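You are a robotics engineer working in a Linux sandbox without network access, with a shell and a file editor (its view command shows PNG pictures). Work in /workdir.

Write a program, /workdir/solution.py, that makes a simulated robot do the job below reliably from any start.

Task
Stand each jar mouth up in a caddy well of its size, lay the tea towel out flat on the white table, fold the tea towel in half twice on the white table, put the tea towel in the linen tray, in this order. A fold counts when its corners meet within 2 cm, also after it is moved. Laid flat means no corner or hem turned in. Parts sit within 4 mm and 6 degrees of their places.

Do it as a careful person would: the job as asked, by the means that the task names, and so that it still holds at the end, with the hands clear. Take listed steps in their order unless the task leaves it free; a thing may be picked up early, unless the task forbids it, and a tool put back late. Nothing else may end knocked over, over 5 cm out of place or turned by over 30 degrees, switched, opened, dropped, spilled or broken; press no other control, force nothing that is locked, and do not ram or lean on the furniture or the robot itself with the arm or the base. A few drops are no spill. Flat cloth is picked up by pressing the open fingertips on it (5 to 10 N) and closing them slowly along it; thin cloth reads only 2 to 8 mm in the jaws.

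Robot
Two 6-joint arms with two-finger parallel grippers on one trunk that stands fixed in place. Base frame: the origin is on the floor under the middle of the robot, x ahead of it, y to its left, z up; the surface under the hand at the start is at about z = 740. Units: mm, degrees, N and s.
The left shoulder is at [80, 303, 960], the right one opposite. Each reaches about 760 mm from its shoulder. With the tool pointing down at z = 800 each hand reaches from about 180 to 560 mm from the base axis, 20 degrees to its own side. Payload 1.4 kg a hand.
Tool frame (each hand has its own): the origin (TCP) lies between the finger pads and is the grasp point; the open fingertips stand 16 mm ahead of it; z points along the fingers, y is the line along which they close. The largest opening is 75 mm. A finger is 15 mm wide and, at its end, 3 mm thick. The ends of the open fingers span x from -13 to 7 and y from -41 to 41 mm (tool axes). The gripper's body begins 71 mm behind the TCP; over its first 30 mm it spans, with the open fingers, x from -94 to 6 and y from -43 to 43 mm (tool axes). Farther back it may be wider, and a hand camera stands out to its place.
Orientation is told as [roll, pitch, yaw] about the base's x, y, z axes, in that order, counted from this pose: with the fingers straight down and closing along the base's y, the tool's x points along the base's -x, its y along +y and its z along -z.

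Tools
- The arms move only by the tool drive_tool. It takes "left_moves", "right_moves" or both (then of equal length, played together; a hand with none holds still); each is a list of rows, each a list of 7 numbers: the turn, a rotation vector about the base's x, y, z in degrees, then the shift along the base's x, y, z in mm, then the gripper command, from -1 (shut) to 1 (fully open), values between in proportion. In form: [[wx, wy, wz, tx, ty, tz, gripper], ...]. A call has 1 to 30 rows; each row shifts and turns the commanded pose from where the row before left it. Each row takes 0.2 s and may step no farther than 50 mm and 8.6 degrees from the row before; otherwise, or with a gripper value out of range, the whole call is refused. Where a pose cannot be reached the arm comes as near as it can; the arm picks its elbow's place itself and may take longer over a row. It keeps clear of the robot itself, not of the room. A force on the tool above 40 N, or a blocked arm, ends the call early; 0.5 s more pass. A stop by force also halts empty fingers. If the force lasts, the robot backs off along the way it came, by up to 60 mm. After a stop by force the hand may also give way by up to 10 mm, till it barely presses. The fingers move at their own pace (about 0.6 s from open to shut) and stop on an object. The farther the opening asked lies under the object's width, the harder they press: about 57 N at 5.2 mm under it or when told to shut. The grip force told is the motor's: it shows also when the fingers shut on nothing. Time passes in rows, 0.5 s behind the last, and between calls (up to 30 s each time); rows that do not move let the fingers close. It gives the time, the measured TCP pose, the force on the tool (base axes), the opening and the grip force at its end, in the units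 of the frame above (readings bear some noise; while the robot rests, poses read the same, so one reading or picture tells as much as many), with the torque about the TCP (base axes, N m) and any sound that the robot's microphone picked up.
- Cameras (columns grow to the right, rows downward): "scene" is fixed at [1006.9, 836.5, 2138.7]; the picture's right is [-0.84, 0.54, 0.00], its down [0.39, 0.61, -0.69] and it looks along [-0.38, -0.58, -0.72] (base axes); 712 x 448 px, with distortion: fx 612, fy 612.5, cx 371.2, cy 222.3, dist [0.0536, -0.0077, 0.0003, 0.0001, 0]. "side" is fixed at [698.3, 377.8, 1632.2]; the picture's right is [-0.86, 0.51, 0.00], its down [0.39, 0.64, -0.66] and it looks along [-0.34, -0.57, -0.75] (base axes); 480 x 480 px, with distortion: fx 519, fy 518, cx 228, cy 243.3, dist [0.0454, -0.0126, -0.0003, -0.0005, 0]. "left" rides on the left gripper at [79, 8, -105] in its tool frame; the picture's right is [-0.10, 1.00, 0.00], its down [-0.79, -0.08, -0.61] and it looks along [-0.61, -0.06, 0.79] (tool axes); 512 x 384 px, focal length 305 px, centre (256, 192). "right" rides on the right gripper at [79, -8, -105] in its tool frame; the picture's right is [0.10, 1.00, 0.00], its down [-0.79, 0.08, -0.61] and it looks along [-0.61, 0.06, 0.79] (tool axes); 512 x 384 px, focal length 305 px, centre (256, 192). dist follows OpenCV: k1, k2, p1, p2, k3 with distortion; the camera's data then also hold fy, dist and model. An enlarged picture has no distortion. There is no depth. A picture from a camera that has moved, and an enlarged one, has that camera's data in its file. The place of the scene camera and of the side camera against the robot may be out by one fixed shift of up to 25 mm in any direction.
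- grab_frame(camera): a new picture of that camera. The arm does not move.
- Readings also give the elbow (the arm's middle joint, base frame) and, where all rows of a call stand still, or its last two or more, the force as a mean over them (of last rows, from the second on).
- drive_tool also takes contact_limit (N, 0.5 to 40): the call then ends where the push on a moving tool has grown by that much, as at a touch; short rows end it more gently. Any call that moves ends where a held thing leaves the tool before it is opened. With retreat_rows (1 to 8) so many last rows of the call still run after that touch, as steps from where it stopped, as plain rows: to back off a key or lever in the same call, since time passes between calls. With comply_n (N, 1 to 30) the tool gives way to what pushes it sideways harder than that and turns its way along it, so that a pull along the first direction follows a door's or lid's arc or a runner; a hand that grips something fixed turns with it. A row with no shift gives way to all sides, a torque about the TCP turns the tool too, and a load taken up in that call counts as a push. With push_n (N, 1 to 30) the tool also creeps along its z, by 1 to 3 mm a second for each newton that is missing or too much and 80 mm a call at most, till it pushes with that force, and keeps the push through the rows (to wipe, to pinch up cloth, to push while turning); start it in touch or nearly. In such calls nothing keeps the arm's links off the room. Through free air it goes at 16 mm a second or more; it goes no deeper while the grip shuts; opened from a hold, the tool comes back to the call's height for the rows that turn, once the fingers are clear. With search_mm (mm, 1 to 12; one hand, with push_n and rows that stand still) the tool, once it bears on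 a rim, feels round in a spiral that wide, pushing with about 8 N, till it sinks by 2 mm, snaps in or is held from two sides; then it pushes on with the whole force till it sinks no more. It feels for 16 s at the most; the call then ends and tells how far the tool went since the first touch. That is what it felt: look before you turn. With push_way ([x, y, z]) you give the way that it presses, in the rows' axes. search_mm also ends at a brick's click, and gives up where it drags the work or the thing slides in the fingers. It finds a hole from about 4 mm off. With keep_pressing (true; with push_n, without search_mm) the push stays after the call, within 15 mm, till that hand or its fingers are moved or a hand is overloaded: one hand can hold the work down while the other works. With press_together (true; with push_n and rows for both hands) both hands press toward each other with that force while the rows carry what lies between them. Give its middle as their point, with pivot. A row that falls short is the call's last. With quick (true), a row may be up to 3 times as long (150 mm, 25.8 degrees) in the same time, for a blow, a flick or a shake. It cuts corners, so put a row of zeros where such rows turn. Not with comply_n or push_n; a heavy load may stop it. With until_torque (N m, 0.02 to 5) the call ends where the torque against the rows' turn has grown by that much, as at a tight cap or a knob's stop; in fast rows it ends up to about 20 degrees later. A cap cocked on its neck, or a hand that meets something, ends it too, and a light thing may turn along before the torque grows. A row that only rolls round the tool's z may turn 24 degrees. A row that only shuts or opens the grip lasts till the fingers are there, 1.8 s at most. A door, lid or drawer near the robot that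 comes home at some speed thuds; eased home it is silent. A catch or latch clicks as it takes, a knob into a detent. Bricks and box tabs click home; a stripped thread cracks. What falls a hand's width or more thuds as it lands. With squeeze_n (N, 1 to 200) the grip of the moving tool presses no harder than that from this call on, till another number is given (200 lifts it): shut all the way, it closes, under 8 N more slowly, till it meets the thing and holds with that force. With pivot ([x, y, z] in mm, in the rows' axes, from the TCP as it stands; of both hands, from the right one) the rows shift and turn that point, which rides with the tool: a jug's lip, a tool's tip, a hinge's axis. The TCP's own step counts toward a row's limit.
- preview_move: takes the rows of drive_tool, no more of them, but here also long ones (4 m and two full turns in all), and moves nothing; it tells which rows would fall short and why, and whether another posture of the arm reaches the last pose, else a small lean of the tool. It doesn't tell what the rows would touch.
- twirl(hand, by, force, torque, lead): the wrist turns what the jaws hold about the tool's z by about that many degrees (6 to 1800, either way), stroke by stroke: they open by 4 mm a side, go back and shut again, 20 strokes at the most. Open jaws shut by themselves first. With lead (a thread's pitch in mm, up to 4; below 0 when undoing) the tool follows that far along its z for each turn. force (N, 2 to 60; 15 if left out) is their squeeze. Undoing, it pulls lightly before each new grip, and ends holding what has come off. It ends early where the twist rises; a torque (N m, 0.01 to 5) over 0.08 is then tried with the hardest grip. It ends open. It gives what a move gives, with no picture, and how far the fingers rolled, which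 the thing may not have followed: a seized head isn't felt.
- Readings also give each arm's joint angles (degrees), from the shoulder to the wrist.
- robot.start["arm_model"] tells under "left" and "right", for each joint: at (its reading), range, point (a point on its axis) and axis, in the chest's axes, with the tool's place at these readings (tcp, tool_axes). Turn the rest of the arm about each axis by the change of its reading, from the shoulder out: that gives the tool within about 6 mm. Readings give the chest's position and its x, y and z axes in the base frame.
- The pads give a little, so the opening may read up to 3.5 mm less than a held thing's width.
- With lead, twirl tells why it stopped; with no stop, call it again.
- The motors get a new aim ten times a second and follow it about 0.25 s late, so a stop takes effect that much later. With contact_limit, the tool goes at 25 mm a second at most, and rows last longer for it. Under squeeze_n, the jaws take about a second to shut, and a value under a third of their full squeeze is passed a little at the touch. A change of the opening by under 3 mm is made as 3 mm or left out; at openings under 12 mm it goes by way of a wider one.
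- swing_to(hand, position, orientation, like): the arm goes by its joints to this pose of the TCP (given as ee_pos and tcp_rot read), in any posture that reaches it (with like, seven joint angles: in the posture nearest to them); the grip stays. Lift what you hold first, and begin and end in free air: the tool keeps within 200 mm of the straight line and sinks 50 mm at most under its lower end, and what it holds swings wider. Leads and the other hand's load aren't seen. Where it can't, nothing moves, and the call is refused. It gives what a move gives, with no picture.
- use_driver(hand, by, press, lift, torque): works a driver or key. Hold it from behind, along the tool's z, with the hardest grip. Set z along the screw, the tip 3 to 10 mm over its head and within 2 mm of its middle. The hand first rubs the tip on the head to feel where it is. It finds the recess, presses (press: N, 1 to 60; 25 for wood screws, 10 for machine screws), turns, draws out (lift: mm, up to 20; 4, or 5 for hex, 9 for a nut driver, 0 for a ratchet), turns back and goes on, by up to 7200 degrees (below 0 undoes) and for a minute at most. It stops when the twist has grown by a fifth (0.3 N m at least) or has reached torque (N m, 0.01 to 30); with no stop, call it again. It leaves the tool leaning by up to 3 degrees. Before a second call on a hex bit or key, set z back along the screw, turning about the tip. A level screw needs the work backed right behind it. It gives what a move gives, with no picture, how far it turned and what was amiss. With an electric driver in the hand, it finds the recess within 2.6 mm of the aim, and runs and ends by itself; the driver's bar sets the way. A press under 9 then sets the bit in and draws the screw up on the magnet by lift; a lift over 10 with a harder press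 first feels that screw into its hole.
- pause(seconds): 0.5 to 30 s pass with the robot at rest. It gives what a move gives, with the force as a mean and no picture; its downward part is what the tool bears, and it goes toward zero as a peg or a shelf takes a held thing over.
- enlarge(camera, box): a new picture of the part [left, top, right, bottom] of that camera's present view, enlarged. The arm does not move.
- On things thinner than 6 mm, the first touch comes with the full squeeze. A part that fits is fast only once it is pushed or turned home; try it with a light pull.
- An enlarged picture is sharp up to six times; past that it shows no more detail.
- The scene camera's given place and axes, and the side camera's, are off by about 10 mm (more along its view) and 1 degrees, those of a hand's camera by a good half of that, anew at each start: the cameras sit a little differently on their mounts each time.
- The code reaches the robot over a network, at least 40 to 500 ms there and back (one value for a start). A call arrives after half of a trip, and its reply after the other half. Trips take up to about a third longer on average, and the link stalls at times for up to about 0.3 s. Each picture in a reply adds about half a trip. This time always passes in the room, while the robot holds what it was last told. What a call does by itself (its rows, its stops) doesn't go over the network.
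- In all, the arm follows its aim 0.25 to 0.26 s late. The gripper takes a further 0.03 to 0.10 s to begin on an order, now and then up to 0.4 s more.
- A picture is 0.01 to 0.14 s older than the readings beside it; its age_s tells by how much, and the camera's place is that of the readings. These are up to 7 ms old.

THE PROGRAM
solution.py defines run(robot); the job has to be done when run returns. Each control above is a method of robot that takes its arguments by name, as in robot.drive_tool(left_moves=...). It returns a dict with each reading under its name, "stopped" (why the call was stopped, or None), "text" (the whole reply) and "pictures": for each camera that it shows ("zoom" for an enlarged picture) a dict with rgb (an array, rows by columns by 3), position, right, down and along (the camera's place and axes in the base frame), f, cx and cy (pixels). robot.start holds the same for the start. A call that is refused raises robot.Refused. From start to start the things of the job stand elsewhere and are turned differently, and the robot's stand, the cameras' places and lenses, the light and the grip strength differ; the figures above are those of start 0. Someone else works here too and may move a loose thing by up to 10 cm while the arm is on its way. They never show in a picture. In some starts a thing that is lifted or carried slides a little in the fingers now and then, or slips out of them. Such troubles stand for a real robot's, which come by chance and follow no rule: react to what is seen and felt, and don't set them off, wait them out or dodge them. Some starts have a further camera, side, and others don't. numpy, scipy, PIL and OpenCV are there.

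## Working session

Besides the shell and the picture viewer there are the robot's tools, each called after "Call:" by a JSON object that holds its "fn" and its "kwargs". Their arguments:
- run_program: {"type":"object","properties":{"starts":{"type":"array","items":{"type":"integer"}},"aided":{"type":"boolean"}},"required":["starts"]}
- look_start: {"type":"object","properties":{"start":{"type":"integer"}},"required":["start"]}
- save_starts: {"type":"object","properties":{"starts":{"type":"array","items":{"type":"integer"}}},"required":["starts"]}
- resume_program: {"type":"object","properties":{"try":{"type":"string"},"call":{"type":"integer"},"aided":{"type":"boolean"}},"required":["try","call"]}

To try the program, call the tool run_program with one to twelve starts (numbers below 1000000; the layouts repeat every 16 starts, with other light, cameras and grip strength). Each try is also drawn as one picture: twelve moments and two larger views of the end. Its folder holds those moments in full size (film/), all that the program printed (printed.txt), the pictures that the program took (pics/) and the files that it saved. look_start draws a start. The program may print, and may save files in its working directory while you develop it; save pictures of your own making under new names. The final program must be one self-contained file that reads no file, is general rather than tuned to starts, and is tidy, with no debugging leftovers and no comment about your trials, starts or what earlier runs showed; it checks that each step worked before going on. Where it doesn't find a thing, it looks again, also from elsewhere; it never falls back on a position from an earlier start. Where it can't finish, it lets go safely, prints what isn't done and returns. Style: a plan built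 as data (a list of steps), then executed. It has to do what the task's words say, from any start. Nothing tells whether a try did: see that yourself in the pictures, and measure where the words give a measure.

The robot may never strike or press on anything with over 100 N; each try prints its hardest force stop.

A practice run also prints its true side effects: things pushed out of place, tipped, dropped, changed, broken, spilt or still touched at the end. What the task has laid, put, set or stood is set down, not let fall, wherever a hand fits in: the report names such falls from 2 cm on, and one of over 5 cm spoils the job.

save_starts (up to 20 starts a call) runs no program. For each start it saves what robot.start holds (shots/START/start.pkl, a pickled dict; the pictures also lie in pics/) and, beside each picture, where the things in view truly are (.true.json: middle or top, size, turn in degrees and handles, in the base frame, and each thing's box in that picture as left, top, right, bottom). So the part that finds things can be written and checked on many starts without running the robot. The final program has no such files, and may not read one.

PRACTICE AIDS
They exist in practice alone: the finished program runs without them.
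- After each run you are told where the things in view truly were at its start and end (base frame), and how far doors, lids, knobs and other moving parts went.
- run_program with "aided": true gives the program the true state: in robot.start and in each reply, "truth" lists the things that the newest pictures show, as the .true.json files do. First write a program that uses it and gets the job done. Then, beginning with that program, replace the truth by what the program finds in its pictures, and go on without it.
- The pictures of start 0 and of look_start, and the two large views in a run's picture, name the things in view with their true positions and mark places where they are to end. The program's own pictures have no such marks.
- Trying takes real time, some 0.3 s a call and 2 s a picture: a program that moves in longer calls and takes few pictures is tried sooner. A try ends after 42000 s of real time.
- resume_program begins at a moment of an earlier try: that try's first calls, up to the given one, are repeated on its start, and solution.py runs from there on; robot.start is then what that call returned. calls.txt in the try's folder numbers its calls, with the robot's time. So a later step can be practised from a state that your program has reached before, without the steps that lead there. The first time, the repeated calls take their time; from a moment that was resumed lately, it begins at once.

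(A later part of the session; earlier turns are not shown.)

```bash
cd /workdir; ls src dev; wc -l src/*
```

```text
dev:
__pycache__
c.sh
ed.py
fake.py
harness.py
jr.py
kin.py
lg.py
mont.py
o.sh
pnp.pkl
replay.py
seq.py
sol.py
t1.py
t10.py
t11.py
t12.py
t13.py
t14.py
t15.py
t16.py
t17.py
t18.py
t19.py
t2.py
t20.py
t21.py
t22.py
t23.py
t24.py
t25.py
t26.py
t27.py
t28.py
t29.py
t3.py
t30.py
t31.py
t32.py
t33.py
t34.py
t3b.py
t4.py
t5.py
t6.py
t7.py
t8.py
t9.py
truth.py
tw.py
vis0.py
x_calib.py
x_jars.py
x_r1.py
x_r2.py
x_r3.py
x_towel.py
xbot.py

src:
00_head.py
10_arm.py
20_rig.py
30_view.py
35_calib.py
40_find.py
42_jars_see.py
43_close.py
45_room.py
50_station.py
55_survey.py
60_jar_plan.py
62_jar_move.py
70_towel_see.py
72_towel_haul.py
74_towel_steps.py
80_plan.py
   105 src/00_head.py
   187 src/10_arm.py
   137 src/20_rig.py
   144 src/30_view.py
   250 src/35_calib.py
   148 src/40_find.py
   145 src/42_jars_see.py
    99 src/43_close.py
    76 src/45_room.py
   148 src/50_station.py
   173 src/55_survey.py
   119 src/60_jar_plan.py
   252 src/62_jar_move.py
   183 src/70_towel_see.py
   221 src/72_towel_haul.py
   227 src/74_towel_steps.py
    41 src/80_plan.py
  2655 total
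```

```bash
cd /workdir; cat build.py; cat dev/harness.py dev/jr.py dev/tw.py; cat src/80_plan.py
```

```text
import glob,sys
s=''.join(open(f).read() for f in sorted(glob.glob('/workdir/src/*.py'))).rstrip()+'\n'
open('/workdir/dev/sol.py','w').write(s)
if len(sys.argv)>1:
    s+='\n\n'+''.join(open('/workdir/dev/'+f+'.py').read() for f in ('harness','jr','tw'))+open('/workdir/dev/'+sys.argv[1]).read()
open('/workdir/solution.py','w').write(s)
compile(s,'solution.py','exec'); print(len(s.split('\n')),'lines')
import sys,os,time,pickle,traceback,resource
np.set_printoptions(precision=2,suppress=True,linewidth=200)
class Spy:
    def __init__(s,robot):
        s.robot=robot; s.start=robot.start; s.Refused=robot.Refused; s.t0=time.time(); s.n=0; s.time=0; s.truth=robot.start.get('truth'); s.known={t['name']:t for t in s.truth or []}
        s.f=open('log.pk','wb'); s.note('start',{},robot.start)
    def note(s,name,k,r):
        r=dict(r); r['pictures']={c:dict(p,rgb=cv2.imencode('.png',p['rgb'],[cv2.IMWRITE_PNG_COMPRESSION,1])[1]) for c,p in r.get('pictures',{}).items()}
        pickle.dump((name,k,r),s.f); s.f.flush()
    def __getattr__(s,name):
        def call(**k):
            r=getattr(s.robot,name)(**k); s.n+=1; s.time=r.get('time',s.time); s.truth=r.get('truth') or s.truth; s.last=r; s.known.update({t['name']:t for t in s.truth or []})
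            s.note(name,k,r); return r
        return call
    def thing(s,n): return [t for t in s.truth or [] if n in t['name']]
def say(*a):
    print('[%d %.0fs r%.0f c%.0f]'%(SPY.n,SPY.time,time.time()-SPY.t0,time.process_time()),*a,flush=True)
def startno(): return int(os.getcwd().split('start')[-1].split('_')[0])
def trace(name,show=lambda r,*a,**k:r,owner=None):
    f=getattr(owner,name) if owner else globals()[name]
    def g(*a,**k):
        try: r=f(*a,**k)
        except Trouble as e: say(name,'TROUBLE',e); raise
        t=show(r,*a,**k)
        if t is not ...: say(name,t)
        return r
    if owner: setattr(owner,name,g)
    else: globals()[name]=g
real_run=globals().get('run')
def run(robot):
    global SPY
    SPY=Spy(robot); sys.stdout=open('out.txt','w')
    try: experiment(SPY)
    except Exception: print(traceback.format_exc())
    say('END maxrss',resource.getrusage(resource.RUSAGE_SELF).ru_maxrss//1024)
def dump(obj,name):
    import types
    m=types.ModuleType('sol'); sys.modules['sol']=m
    for k,v in list(globals().items()):
        if isinstance(v,type) and v.__module__ in('<run_path>','__main__','sol'): v.__module__='sol'; setattr(m,k,v)
    pickle.dump(obj,open(name,'wb'))
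def save(st,name):
    r=st.rig.robot; st.rig.robot=None; t=st.__dict__.pop('last_towel',None); dump((st,SPY.known),name+'.pk'); st.rig.robot=r; st.last_towel=t; say('SAVED',name,'after call',SPY.n)
def truth_map(st,robot):
    tt=[t for t in robot.known.values() if t['name']=='white table'][0]; T=Landmark.table([*tt['top'][:2],tt['yaw']*DEG])
    return lambda p: st.room.table.to_room(T.to_own(np.array(p,float)))
def jar_truth(robot,st,m):
    f=truth_map(st,robot); js=robot.thing('washed'); c=robot.known['jar caddy']
    if not js: return None
    t=min(js,key=lambda t:norm(f(t['centre'])-m.arm.pose[0])); C=Landmark.caddy([*c['centre'][:2],(c['yaw']+90)*DEG])
    return ((C.to_own(np.array(t['centre']))-[WELL_PLACES[m.well or 0],0,m.kind.height/2+774])@C.axes.T).round(),t['tilt'],c['centre'][:2],c['yaw']
def trace_jars(robot,st):
    trace('measure_jar',lambda r,v,k,f,*a:((r[0]-f).round(1),round(float(r[2]),2)) if norm(r[0]-f)>4 or r[2]<.36 else ...)
    trace('measure_caddy',lambda r,*a:(r[0][:3].round(1),round(float(r[1]),2)))
    trace('next_transfer',lambda t,p:(t.jar.kind.name,t.jar.foot,t.goal.well,t.arm.name,np.array([t.lean,t.pick_yaw,t.place_yaw])/DEG,round(t.merit,1)),JarPlanner)
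    for n in('enter','seat'): trace(n,lambda r,m,*a:(r,(m.foot-m.mouth).round(),jar_truth(robot,st,m)),JarMove)
    trace('run',lambda r,m:jar_truth(robot,st,m),JarMove)
    trace('check_grip',lambda r,m:'SLID' if r else ...,JarMove)
    trace('look_for_jars',lambda r,st:[(j.kind.name,j.foot.round(),j.well,(np.array(j.tilt)/DEG).round()) for j in st.room.jars])
    trace('fit_fallen_jar',lambda r,*a:(r[0].middle.round(),(r[0].tilt/DEG).round(),round(r[1],2),[(truth_map(st,robot)(t['centre']).round(),t['tilt']) for t in robot.thing('washed') if t['tilt']>5]))
    trace('resync',lambda r,*a:'',Rig)
def towel_truth(st,robot):
    t=robot.known['tea towel']; f=truth_map(st,robot)
    return np.array([f(c) for c in t['own_corners']])
def draw_towel(st,tw,name,true=None,haul=None):
    g=Grid(tw.middle,280,1.25); im=np.dstack([g.merge(tw.views,CLOTH_Z,lambda c:c[...,k]) for k in (2,1,0)])
    im=np.ascontiguousarray(np.clip(im*1.1,0,255).astype(np.uint8)); P=lambda p:tuple(g.to_cells(p).round().astype(int).tolist())
    for p in tw.outline: cv2.circle(im,P(p),0,(0,255,255),1)
    for a,b,al in [(h.start,h.end,h.alignment) for h in tw.hems()]:
        cv2.line(im,P(a),P(b),(0,200,0) if al>.4 else (0,0,255),1); cv2.putText(im,'%.0f %.2f'%(norm(b-a),al),P((a+b)/2-left_of(unit(b-a))*25-[40,0,0]),0,.45,(0,0,0),1)
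    if true is not None:
        for k,c in enumerate(true): cv2.circle(im,P(c),3,(255,0,255),-1); cv2.putText(im,'%d:%.0f'%(k,c[2]-740),P(c),0,.45,(255,0,255),1)
    if haul:
        for p in haul.pulls: u=p.arm.pose[1][:,1]*haul.kind.opening/2; s=p.track[0]+haul.kind.lead*heading(p.outward[0]); cv2.line(im,P(s-u),P(s+u),(0,100,255),3); cv2.line(im,P(p.track[0]),P(p.track[-1]),(0,100,255),1)
    cv2.imwrite(name,im)
def show_haul(h):
    return 'c%.1f gap%.0f '%(h.cost,min(h.mutual_gap,999))+' '.join('%s %s>%s'%(p.arm.name[0],p.track[0,:2].astype(int),p.track[-1,:2].astype(int)) for p in h.pulls)
def trace_see(robot,st):
    def seen(tw,*a,**k):
        c=towel_truth(st,robot); tw.tag='t%03d'%robot.n; draw_towel(st,tw,tw.tag+'.png',c); q=tw.corners; st.last_towel=tw
        return tw.tag,'area %.2f seen %.2f'%(tw.area/TOWEL_AREA,tw.share_seen),'sides',norm(np.roll(q,-1,0)-q).round(),'true',norm(np.roll(c,-1,0)-c).round(),(c[:,2]-740).round(),'err',norm(q[:,None,:2]-c[:,:2]).min(0).round(),robot.known['tea towel'].get('lies_open')
    trace('see_towel',seen)
def restore(robot,path):
    import types
    m=types.ModuleType('sol'); sys.modules['sol']=m; m.__dict__.update({k:v for k,v in globals().items() if isinstance(v,type)})
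    st,known=pickle.load(open(path,'rb')); st.rig.robot=robot; robot.known={**known,**robot.known}; return st
def film_hauls(robot,st,name='hauls.png'):
    """hand pictures after pinch, carry, release of each haul; also saves the state"""
    rows=[]
    def shots(h): return [cv2.resize(st.look(st.cameras[a.name]).rgb[0:280,86:426,::-1],(262,216)) if a in h.paths else np.zeros((216,262,3),np.uint8) for a in st.arms]
    def out():
        cv2.imwrite(name,np.vstack([np.hstack(r+[0*r[0]]*(6-len(r))) for r in rows]))
    def pinched(r,h):
        rows.append(shots(h)); out(); draw_towel(st,st.last_towel,st.last_towel.tag+'h.png',towel_truth(st,robot),h); return show_haul(h),[(p.arm.width,p.arm.grip_force,(p.arm.tip-p.track[0]).round()) for p in h.pulls]
    def carried(r,h):
        rows[-1]+=shots(h); out(); return [(p.arm.width,(p.arm.tip-p.track[-1]).round()) for p in h.pulls],towel_truth(st,robot).round().astype(int).tolist()
    def released(r,h):
        rows[-1]+=shots(h); out(); return towel_truth(st,robot).round().astype(int).tolist(),robot.known['tea towel'].get('lies_open')
    trace('pinch',pinched,Haul); trace('carry',carried,Haul); trace('release',released,Haul)
    trace('follow',lambda r,rig,paths,*a,**k:[(a.name[0],(a.tip-a.tip_at(p[-1])).round(1),float(a.force[2])) for a,p in paths.items()] if k.get('press') else ...,Rig)
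    trace('send',lambda r,rig,aims,op=None:... if op is None else [(a.name[0],a.width,a.grip_force) for a in aims],Rig)
    trace('advance',lambda r,h,a,b,**k:(round(h.span(b)),round(norm(st.arms[0].tip-st.arms[1].tip)),[x.width for x in st.arms]) if len(h.paths)>1 and a==b else ...,Haul)
def slow_film(robot,st,h,name,cam='scene'):
    """runs a haul point by point with a picture from a fixed camera at each"""
    pts=np.vstack([p.track for p in h.pulls]+[st.last_towel.outline]); ims=[]
    def shot():
        v=st.look(st.cameras[cam],surroundings(pts,25)); a=list(h.paths)[0]; w=st.look(st.cameras[a.name])
        im=np.zeros((640,400,3),np.uint8); k=min(400/v.rgb.shape[1],340/v.rgb.shape[0]); x=cv2.resize(v.rgb,None,fx=k,fy=k,interpolation=cv2.INTER_AREA); im[:x.shape[0],:x.shape[1]]=x[:340,:400]; im[340:]=cv2.resize(w.rgb,(400,300))
        ims.append(im[...,::-1]); r=ims+[0*im]*(-len(ims)%4); cv2.imwrite(name,np.vstack([np.hstack(r[i:i+4]) for i in range(0,len(r),4)])); say('   ',a.tip.round(),towel_truth(st,robot).round().astype(int).tolist())
    h.approach(); h.pinch(); n=len(h.pulls[0].track); last=SUBSTEPS+1
    for k in ([2,3,4,5,6,7] if n==7 else [2,3,5,8,9,11]):
        h.advance(last+1,k*SUBSTEPS); last=k*SUBSTEPS; shot()
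    h.rig.set_jaws(dict.fromkeys(h.paths,h.kind.opening)); shot(); h.release(); shot()
# ---------------------------------------------------------------------------------------- the plan

@dataclass
class Step:
    """A part of the job. If it fails and has tries left, the work goes on `back` steps before it."""
    aim: str
    action: Callable
    tries: int = 1
    back: int = 0


def make_plan(station):
    towel = TowelWork(station)
    return [
        Step("find the things on the table", partial(survey, station), tries=3),
        Step("stand the jars in the caddy", partial(stand_jars, station)),
        Step("lay the tea towel out flat", towel.spread, tries=2),
        Step("fold the tea towel in half", partial(towel.fold, FLAT, HALVED), tries=4, back=1),
        Step("fold the tea towel in half again", partial(towel.fold, HALVED, QUARTERED), tries=3, back=2),
        Step("put the tea towel in the linen tray", towel.stow, tries=3, back=3),
        Step("take the hands clear", station.park, tries=2),
    ]


def run(robot):
    station = Station(robot)
    plan, done = make_plan(station), 0
    while done < len(plan):
        step = plan[done]
        try:
            step.action()
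            done += 1
        except (Trouble, ValueError, IndexError, cv2.error) as trouble:
            step.tries -= 1
            with suppress(Trouble):
                station.let_go()
                station.park()
            if not step.tries:
                print(f"Not done: {'; '.join(step.aim for step in plan[done:-1] or plan[-1:])} ({trouble}).")
                return
            done -= step.back
```

```bash
cd /workdir; cat src/70_towel_see.py src/72_towel_haul.py
```

```text
# -------------------------------------------------------------------------------- seeing the towel

TOWEL_LENGTH, TOWEL_WIDTH, CLOTH_Z = 388.0, 310.0, TABLE_Z + 2
TOWEL_AREA = TOWEL_LENGTH * TOWEL_WIDTH
OUTLINE_STEP = 4.0


def blue_cells(grid, view, shown):
    """Those of the cells shown that are clearly bluer than the white table, with the stripes between them."""
    shade = np.log(grid.map(view, blur(view.rgb, 0.8), CLOTH_Z) + 12)
    tint = shade[..., 2] - shade[..., 0]
    tint -= np.clip(np.percentile(np.append(tint[shown], 0), 25), -0.25, 0.08)
    level = np.clip(0.45 * np.median(np.append(tint[shown & (tint > 0.2)], 1)), 0.14, 0.22)
    blue = cv2.morphologyEx(np.uint8(shown & (tint > level)), cv2.MORPH_OPEN, disc(1))
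    return cv2.morphologyEx(blue, cv2.MORPH_CLOSE, disc(7))


def shaded_cells(grid, eye, box, top):
    """The cells of the table that a box covers or hides from an eye."""
    corners = at_height(box.corners, top)
    shadow = eye + (corners - eye) * (eye[2] - TABLE_Z) / max(eye[2] - top, 20)
    hull = cv2.convexHull(grid.to_cells(np.vstack([corners, shadow])).astype(np.int32))
    return cv2.fillConvexPoly(np.zeros(grid.points.shape[:2], np.uint8), hull, 1) > 0


def thread_directions(colours):
    """The direction of the towel's check in each cell, as a complex number of four times its angle."""
    down, right = np.gradient(blur(np.log(colours[..., 0] + 20), 1.0))
    slope = right + 1j * down
    return slope ** 4 / (abs(slope) ** 3 + 1e-9)


def cloth_and_bare(room, grid, view):
    """The cells in which a view shows the towel, and those in which it shows that the towel is not."""
    shown = grid.shown(view, CLOTH_Z) & ~shaded_cells(grid, view.position, room.caddy, SAFE_HEIGHT)
    blue = blue_cells(grid, view, shown & (room.table.outside(grid.points) < 10))
    return blue, cv2.erode(np.uint8(shown), disc(3)) & (1 - blue)


def side_lengths(corners):
    return norm(np.roll(corners, -1, axis=0) - corners)


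def evenly_spaced(ring):
    ring = np.vstack([ring, ring[0]])
    way = np.concatenate([[0], np.cumsum(norm(np.diff(ring, axis=0)))])
    return resample(ring, way, np.arange(0, way[-1] + 1e-6, OUTLINE_STEP))


def with_pale_border(outline, views):
    """The outline of the blue, widened as far as the stripes that cross it go on."""
    def smooth(values, length):
        return gaussian_filter1d(values, length / OUTLINE_STEP, axis=0, mode="wrap")

    outline, offsets = smooth(outline, 3), np.arange(-5.0, 14)
    normals = left_of(unit(np.roll(outline, 3, axis=0) - np.roll(outline, -3, axis=0)))
    points = at_height(outline[:, None] + offsets[:, None] * normals[:, None], CLOTH_Z)
    echo = np.zeros(points.shape[:2])
    for view in views:
        red = sample(np.where(view.unhidden(), np.log(view.rgb[..., 0] + np.float32(20)), np.nan), view.project(points))
        stripes = red - smooth(red, 10)
        echo += np.where(np.isfinite(stripes).all(axis=1, keepdims=True), stripes * stripes[:, :1], 0)
    echo = smooth(echo, 14)
    border = np.minimum.accumulate(echo > 0.3 * echo[:, :1], axis=1).sum(axis=1) + offsets[0] - 1
    return evenly_spaced(outline + median_filter(np.maximum(border, 0), 21, mode="wrap")[:, None] * normals)


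@dataclass
class Hem:
    """A straight stretch of the outline; `flaw` tells by how much it is unlike a whole side of the towel."""
    start: np.ndarray
    end: np.ndarray
    alignment: float
    flaw: float


class Towel:
    """The towel's outline on the table, anticlockwise: where some view shows it and none shows bare table."""

    def __init__(self, room, views):
        self.room, self.views, self.grid = room, views, Grid(room.table.middle, 560, 2)
        grid = self.grid
        cloth, bare = np.max([cloth_and_bare(room, grid, view) for view in views], axis=0)
        blue = cv2.morphologyEx(cv2.morphologyEx(cloth & (1 - bare), cv2.MORPH_OPEN, disc(1)), cv2.MORPH_CLOSE, disc(7))
        contours, _ = cv2.findContours(blue, cv2.RETR_EXTERNAL, cv2.CHAIN_APPROX_NONE)
        contour = max(contours, key=cv2.contourArea, default=np.zeros((1, 1, 2), np.int32))[::-1, 0]
        self.share_seen = cv2.dilate(bare, disc(5))[contour[:, 1], contour[:, 0]].mean()
        self.outline = with_pale_border(evenly_spaced(at_height(grid.to_room(contour), TABLE_Z)), views)
        self.area = cv2.contourArea(np.float32(self.outline[:, :2]))
        self.mask = cv2.fillPoly(0 * blue, [np.rint(grid.to_cells(self.outline)).astype(np.int32)], 1)
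        self.points = at_height(grid.points[self.mask > 0], TABLE_Z)
        self.middle, self.footprint = self.points.mean(axis=0), grid.points[::7, ::7][self.mask[::7, ::7] > 0]

    def depth(self, points):
        """How far points lie inside the outline."""
        inside = cv2.distanceTransform(self.mask, cv2.DIST_L2, 5)
        return self.grid.cell * sample(inside, self.grid.to_cells(points), 0)

    def has_moved(self, view):
        """Whether a view shows bare table where the towel was, or, if that lay flat, cloth beside it."""
        cloth, bare = cloth_and_bare(self.room, self.grid, view)
        beside = 1 - cv2.dilate(self.mask, disc(14 if self.raggedness < 15 else 60))
        return (bare & cv2.erode(self.mask, disc(11)) | cloth & beside & cv2.dilate(self.mask, disc(40))).sum() > 200

    @property
    def size(self):
        """The width and the length."""
        return np.sort(side_lengths(self.corners).reshape(2, 2).mean(axis=0))

    @property
    def raggedness(self):
        """How far the outline strays from the four-sided figure that fits it."""
        sides = np.linspace(self.corners, np.roll(self.corners, -1, axis=0), 80).reshape(-1, 1, 3)
        distances = norm(sides - self.outline)
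        return max(distances.min(axis=0).max(), distances.min(axis=1).max())

    def tips(self):
        """The points of the outline that stand out most, the farthest first."""
        tips = []
        for point in self.outline[np.argsort(-norm(self.outline - self.middle))]:
            if all(norm(point - tip) > 110 for tip in tips):
                tips.append(point)
        return tips

    def hems(self):
        """The straight stretches of the outline, with how well each runs along the check."""
        count, spans = len(self.outline), np.arange(int(1.4 * TOWEL_LENGTH / OUTLINE_STEP))
        ahead = self.outline[(np.arange(count)[:, None] + spans) % count] - self.outline[:, None]
        bulge = np.tril(abs(left_of(unit(ahead)) @ np.swapaxes(ahead, 1, 2))).max(axis=2)
        merit = (norm(ahead) - 3 * bulge) * (bulge < 3 + 0.04 * norm(ahead))
        threads, hems = self.grid.merge(self.views, CLOTH_Z, thread_directions)[self.mask > 0], []
        while merit.max() > 110:
            first, span = np.unravel_index(merit.argmax(), merit.shape)
            start, along, length = self.outline[first], unit(ahead[first, span]), norm(ahead[first, span])
            offset = (np.arange(count)[:, None] - first) % count
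            merit[(offset < span - 3) | (offset + spans > count + 3)] = 0
            x, y = (self.points - start) @ along, (self.points - start) @ left_of(along)
            band = threads[(x > 0) & (x < length) & (y > bulge[first, span] + 5) & (y < 70)]
            alignment = (band.sum() * np.exp(-4j * bearing(along))).real / (abs(band).sum() + 1e-9)
            overhang = np.ptp(np.append(x[y < 60], [0, length])) - length
            shortfall = min(abs(length + 8 - side) for side in (TOWEL_WIDTH, TOWEL_LENGTH))
            hems.append(Hem(start, start + length * along, alignment, overhang + shortfall))
        return hems

    @cached_property
    def corners(self):
        """The corners, anticlockwise, of the four-sided figure that fits the outline."""
        corners = at_height(cv2.boxPoints(cv2.minAreaRect(np.float32(self.outline[:, :2]))), TABLE_Z)
        for _ in range(3):
            normals = left_of(unit(np.roll(corners, -1, axis=0) - corners))
            nearest = abs(self.outline @ normals.T - (corners * normals).sum(axis=1)).argmin(axis=1)
            if np.bincount(nearest, minlength=4).min() < 5:
                break
            lines = np.array([cv2.fitLine(np.float32(self.outline[nearest == side, :2]), cv2.DIST_HUBER, 0, 0.01, 0.01)
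                              for side in range(4)])[..., 0]
            lines = np.cross(at_height(lines[:, 2:], 1.0), at_height(lines, 0.0))
            crossings = np.cross(np.roll(lines, 1, axis=0), lines)
            if abs(crossings[:, 2]).min() < 0.7:
                break
            corners = at_height(crossings / crossings[:, 2:], TABLE_Z)
        return corners


def see_towel(station, near=None):
    """Looks for the towel around some points, and all over the table if it is not wholly there."""
    room, views = station.room, []
    for attempt in range(4):
        points = table_points(room.table, 45)
        if near is not None:
            points = points[norm(points[:, None, :2] - near[:, :2]).min(axis=1) < 70]
        views += station.overlook(station.arms, points)
        if attempt == 1:
            station.park(showing=points)
        if attempt < 2:
            views += station.watch(surroundings(points, 40))
        towel = Towel(room, views)
        near = towel.footprint if towel.area > 0.1 * TOWEL_AREA else None
        if near is not None and towel.share_seen > 0.98 - 0.15 * attempt:
            room.towel = near
            return towel
    raise Trouble("the tea towel is not in sight")


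# ------------------------------------------------------------------------------- hauling the towel

HOVER, NEAR, PINCH_FORCE = 70.0, 20.0, 4.0
HAND_ANGLES = [np.array([0, 180]) * DEG, np.arange(-75, 76, 15) * DEG,
               np.arange(-70, 91, 10) * DEG, np.arange(-60, 61, 15) * DEG]
SUBSTEPS, TOP = 6, 4


@dataclass
class Pinch:
    """How the fingers take up cloth.

    They come down this far open, with their middle `lead` outward of the point at which they meet.
    `strictness` tells how much the direction in which they close matters, `within` how much the
    place does. They let go with their tips at the height `drop`.
    """
    opening: float
    lead: float
    strictness: float
    within: float
    drop: float


# With one finger beside the cloth a pinch takes all layers; with both on it, the top one alone.
CORNER_PINCH, TIP_PINCH, EDGE_PINCH = Pinch(50, 25, 3, 6, 28), Pinch(54, 27, 0.5, 10, 28), Pinch(50, 25, 6, 3, 20)
PEELING_PINCH, CREASE_PINCH = Pinch(42, 0, 3, 4, 25), Pinch(46, 0, 6, 2.5, 13)


@dataclass
class Pull:
    """What one hand does with the towel.

    The fingers meet at the first point of the track, let go at its last point and then move on by
    `sweep`. `outward` is the heading of the line of the fingers that is wanted at each point.
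    """
    arm: Arm
    track: np.ndarray
    outward: np.ndarray
    sweep: np.ndarray


def canted_attitude(yaw, lean, cant):
    return turn_about(2, yaw) @ turn_about(0, cant) @ attitude(0, lean)


def cheapest_sequence(costs, axes, weight):
    """The cheapest way through one grid of costs after the other; steps cost their square.

    It never moves along the first axis. Returns the cost and the values of the axes on the way.
    """
    totals = [costs[0]]
    for cost in costs[1:]:
        total = totals[-1]
        for index, axis in enumerate(axes[1:], 1):
            steps = weight * (axis[:, None] - axis) ** 2
            total = np.moveaxis((np.moveaxis(total, index, -1)[..., None] + steps).min(axis=-2), -1, index)
        totals.append(total + cost)
    grid = np.stack(np.meshgrid(*axes, indexing="ij"), axis=-1).reshape(-1, len(axes))
    way = [grid[totals[-1].argmin()]]
    for total in totals[-2::-1]:
        steps = np.where(grid[:, 0] == way[0][0], weight * norm(grid - way[0]) ** 2, np.inf)
        way.insert(0, grid[(total.ravel() + steps).argmin()])
    return totals[-1].min(), np.array(way)


class Haul:
    """One or two hands pinch the towel, take it along their tracks and let go of it."""

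    def __init__(self, station, pulls, kind, stretching=False):
        self.kind = kind
        self.station, self.rig, self.room, self.stretching = station, station.rig, station.room, stretching
        self.pulls, self.paths, costs = pulls, {}, {}
        for pull in pulls * len(pulls):
            costs[pull.arm], self.paths[pull.arm] = self.steer(pull)
            self.cost = sum(costs.values())
            if self.cost > 1e3 or len(self.paths) == len(pulls) and self.mutual_gap > 20:
                return
        self.cost += 1e3 * (self.mutual_gap < 8)

    @property
    def mutual_gap(self):
        if len(self.paths) < 2:
            return np.inf
        (arm, path), (other, other_path) = self.paths.items()
        return gap_between(arm, path, other, other_path, (self.kind.opening,) * 2).min()

    def steer(self, pull):
        """The cost and the joint path of the best attitudes of a hand along its track."""
        arm, other = pull.arm, self.rig.other(pull.arm)
        spot, beyond = pull.track[0] + self.kind.lead * heading(pull.outward[0]), pull.track[-1] + pull.sweep
        tips = np.vstack([spot + HOVER * UP, spot, pull.track[1:], beyond, beyond + HOVER * UP])
        yaws = np.pad(pull.outward, (1, 2), mode="edge") + np.pi / 2
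        flip, twist, lean, cant = np.meshgrid(*HAND_ANGLES, indexing="ij")
        costs = []
        for index, (tip, yaw) in enumerate(zip(tips, yaws)):
            joints = arm.reach_tip(tip, canted_attitude(yaw + flip + twist, lean, cant))
            margin = 6 + 2 * arm.slack(joints) / DEG
            usable = (margin > 6) & ((index > 1) | (abs(cant) < DEG))
            gaps = self.room.clearance(arm, joints[usable], self.kind.opening) - 4
            margin[usable] = np.minimum(margin[usable], gaps)
            usable &= margin > 0
            if not usable.any():
                return np.inf, None
            if other in self.paths:
                gaps = gap_between(arm, joints[usable], other, self.paths[other][index * SUBSTEPS], (self.kind.opening,) * 2)
                margin[usable] = np.minimum(margin[usable], np.maximum(gaps - 14, (gaps - 14) / 6))
            at_rest = index in (1, len(tips) - 3)
            posture = (self.kind.strictness * twist ** 2 + cant ** 2 + 0.3 * lean ** 2) * (3 if at_rest else 0.3)
            costs.append(np.where(usable, 3 * np.exp(-np.maximum(margin, -20) / 7) + posture, 1e4))
        cost, angles = cheapest_sequence(costs, HAND_ANGLES, 2.0)
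        angles[:, 0] += yaws
        stations = np.arange(len(tips)) * SUBSTEPS
        tips, angles = (resample(values, stations, np.arange(stations[-1] + 1)) for values in (tips, angles))
        path = arm.reach_tip(tips, canted_attitude(angles[:, :2].sum(axis=1), angles[:, 2], angles[:, 3]))
        is_sound = (arm.slack(path).min() > -2.5 * DEG and abs(np.diff(path, axis=0)).max() < 20 * DEG
                    and self.room.clearance(arm, path, self.kind.opening).min() > 2)
        return cost + 1e3 * (not is_sound), path

    def shifted(self, arm, index, shift):
        """An arm's posture at a point or part of its path, with the hand shifted."""
        position, tool = arm.forward(self.paths[arm][index])
        return arm.inverse(position + shift, tool)

    def approach(self, towel):
        station = self.station
        station.park(*[arm for arm in station.arms if arm not in self.paths] or [self.pulls[1].arm])
        for arm, path in self.paths.items():
            arm.opening = self.kind.opening
            station.travel(arm, path[0], rest=2)
        if any(towel.has_moved(station.look(station.cameras[arm.name])) for arm in self.paths):
            raise Trouble("the tea towel has been moved")

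    def press(self, arms, force):
        """Presses open fingertips on their spots; those that come down beside them try again."""
        shifts = {arm: np.zeros(3) for arm in arms}
        for attempt in range(4):
            self.rig.follow({arm: straight(arm, arm.joints, self.shifted(arm, SUBSTEPS, shift + NEAR * UP))
                             for arm, shift in shifts.items()}, speed=0.4, rest=0)
            self.rig.follow({arm: [self.shifted(arm, SUBSTEPS, shift - 3 * UP)] for arm, shift in shifts.items()},
                            speed=0.15, press=force, rest=2)
            misses = {arm: at_height(arm.tip - arm.tip_at(self.paths[arm][SUBSTEPS]), 0.0) for arm in shifts}
            shifts = {arm: shifts[arm] - 0.8 * miss for arm, miss in misses.items() if norm(miss) > self.kind.within + attempt}
            if not shifts:
                return

    def pinch(self):
        """Closes the fingers along the cloth, again and harder where they catch none."""
        rig, arms = self.rig, list(self.paths)
        for attempt in range(4):
            self.press(arms, PINCH_FORCE + 1.5 * attempt)
            aims = {}
            for pull in self.pulls:
                arm, (position, tool) = pull.arm, pull.arm.pose
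                inward = -self.kind.lead * tool[:, 1] * (tool[:, 1] @ heading(pull.outward[0]))
                aims[arm] = arm.aim + np.outer([0.3, 0.55, 0.8, 1, 1, 1], arm.inverse(position + inward, tool) - arm.joints)
            rig.send({arm: aims[arm] for arm in arms}, self.kind.opening * np.array([1, 0.8, 0.6, 0.4, 0, 0]))
            arms = [arm for arm in arms if arm.width < 1.4]
            if not arms:
                return
            rig.follow({arm: [self.shifted(arm, SUBSTEPS, NEAR * UP)] for arm in arms}, speed=0.3)
            rig.set_jaws(dict.fromkeys(arms, self.kind.opening))
        raise Trouble("the fingers do not catch the towel")

    def advance(self, first, last, speed=0.6):
        """Follows a part of the paths; cloth that slips from one hand in the air is still laid down by the other."""
        parts = {arm: path[first:last + 1] for arm, path in self.paths.items()}
        try:
            self.rig.follow(parts, speed, rest=2)
        except Slip:
            reached = first + sum(norm(part - arm.joints) for arm, part in parts.items()).argmin()
            if reached < 2.5 * SUBSTEPS:
                raise
            self.advance(reached, last, speed)

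    def span(self, index):
        return norm(np.subtract(*(arm.tip_at(path[index]) for arm, path in self.paths.items())))

    def stretch(self, first, last):
        """Parts the hands along their paths till the cloth holds them back, and keeps them that far apart."""
        one, two = self.paths
        steps = int(np.clip(np.ceil((self.span(last) - self.span(first)) / 35), 1, last - first))
        for index in np.linspace(first, last, steps + 1)[1:].round().astype(int):
            self.advance(index, index, speed=0.3)
            if self.span(index) - norm(one.tip - two.tip) > 22:
                break
        inward = unit(two.tip - one.tip) * max(self.span(last) - norm(one.tip - two.tip), 0) / 2
        for arm, shift in ((one, inward), (two, -inward)):
            self.paths[arm][last:] = self.shifted(arm, slice(last, None), shift)

    def carry(self):
        first, top, last = SUBSTEPS + 2, (TOP + 1) * SUBSTEPS, -2 * SUBSTEPS - 1
        if self.stretching:
            self.advance(first, top)
            first = top + SUBSTEPS
            self.stretch(top, first)
        self.advance(first, last)
        self.rig.settle({arm: path[last] for arm, path in self.paths.items()}, within=6, tries=1)

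    def release(self):
        self.rig.set_jaws(dict.fromkeys(self.paths, self.kind.opening))
        self.rig.follow({arm: path[-2 * SUBSTEPS:] for arm, path in self.paths.items()}, speed=0.4)

    def run(self, towel):
        self.approach(towel)
        self.pinch()
        self.carry()
        self.release()


def best_haul(station, options, enough=3):
    """The best of the first few options that the arms can carry out; each is a cost and what makes a haul."""
    found = []
    for cost, *making in sorted(options, key=lambda option: option[0]):
        haul = Haul(station, *making)
        if haul.cost < 1e3:
            found.append((cost + haul.cost, haul))
        if len(found) == enough:
            break
    return min(found, key=lambda option: option[0], default=(0, None))[1]
```

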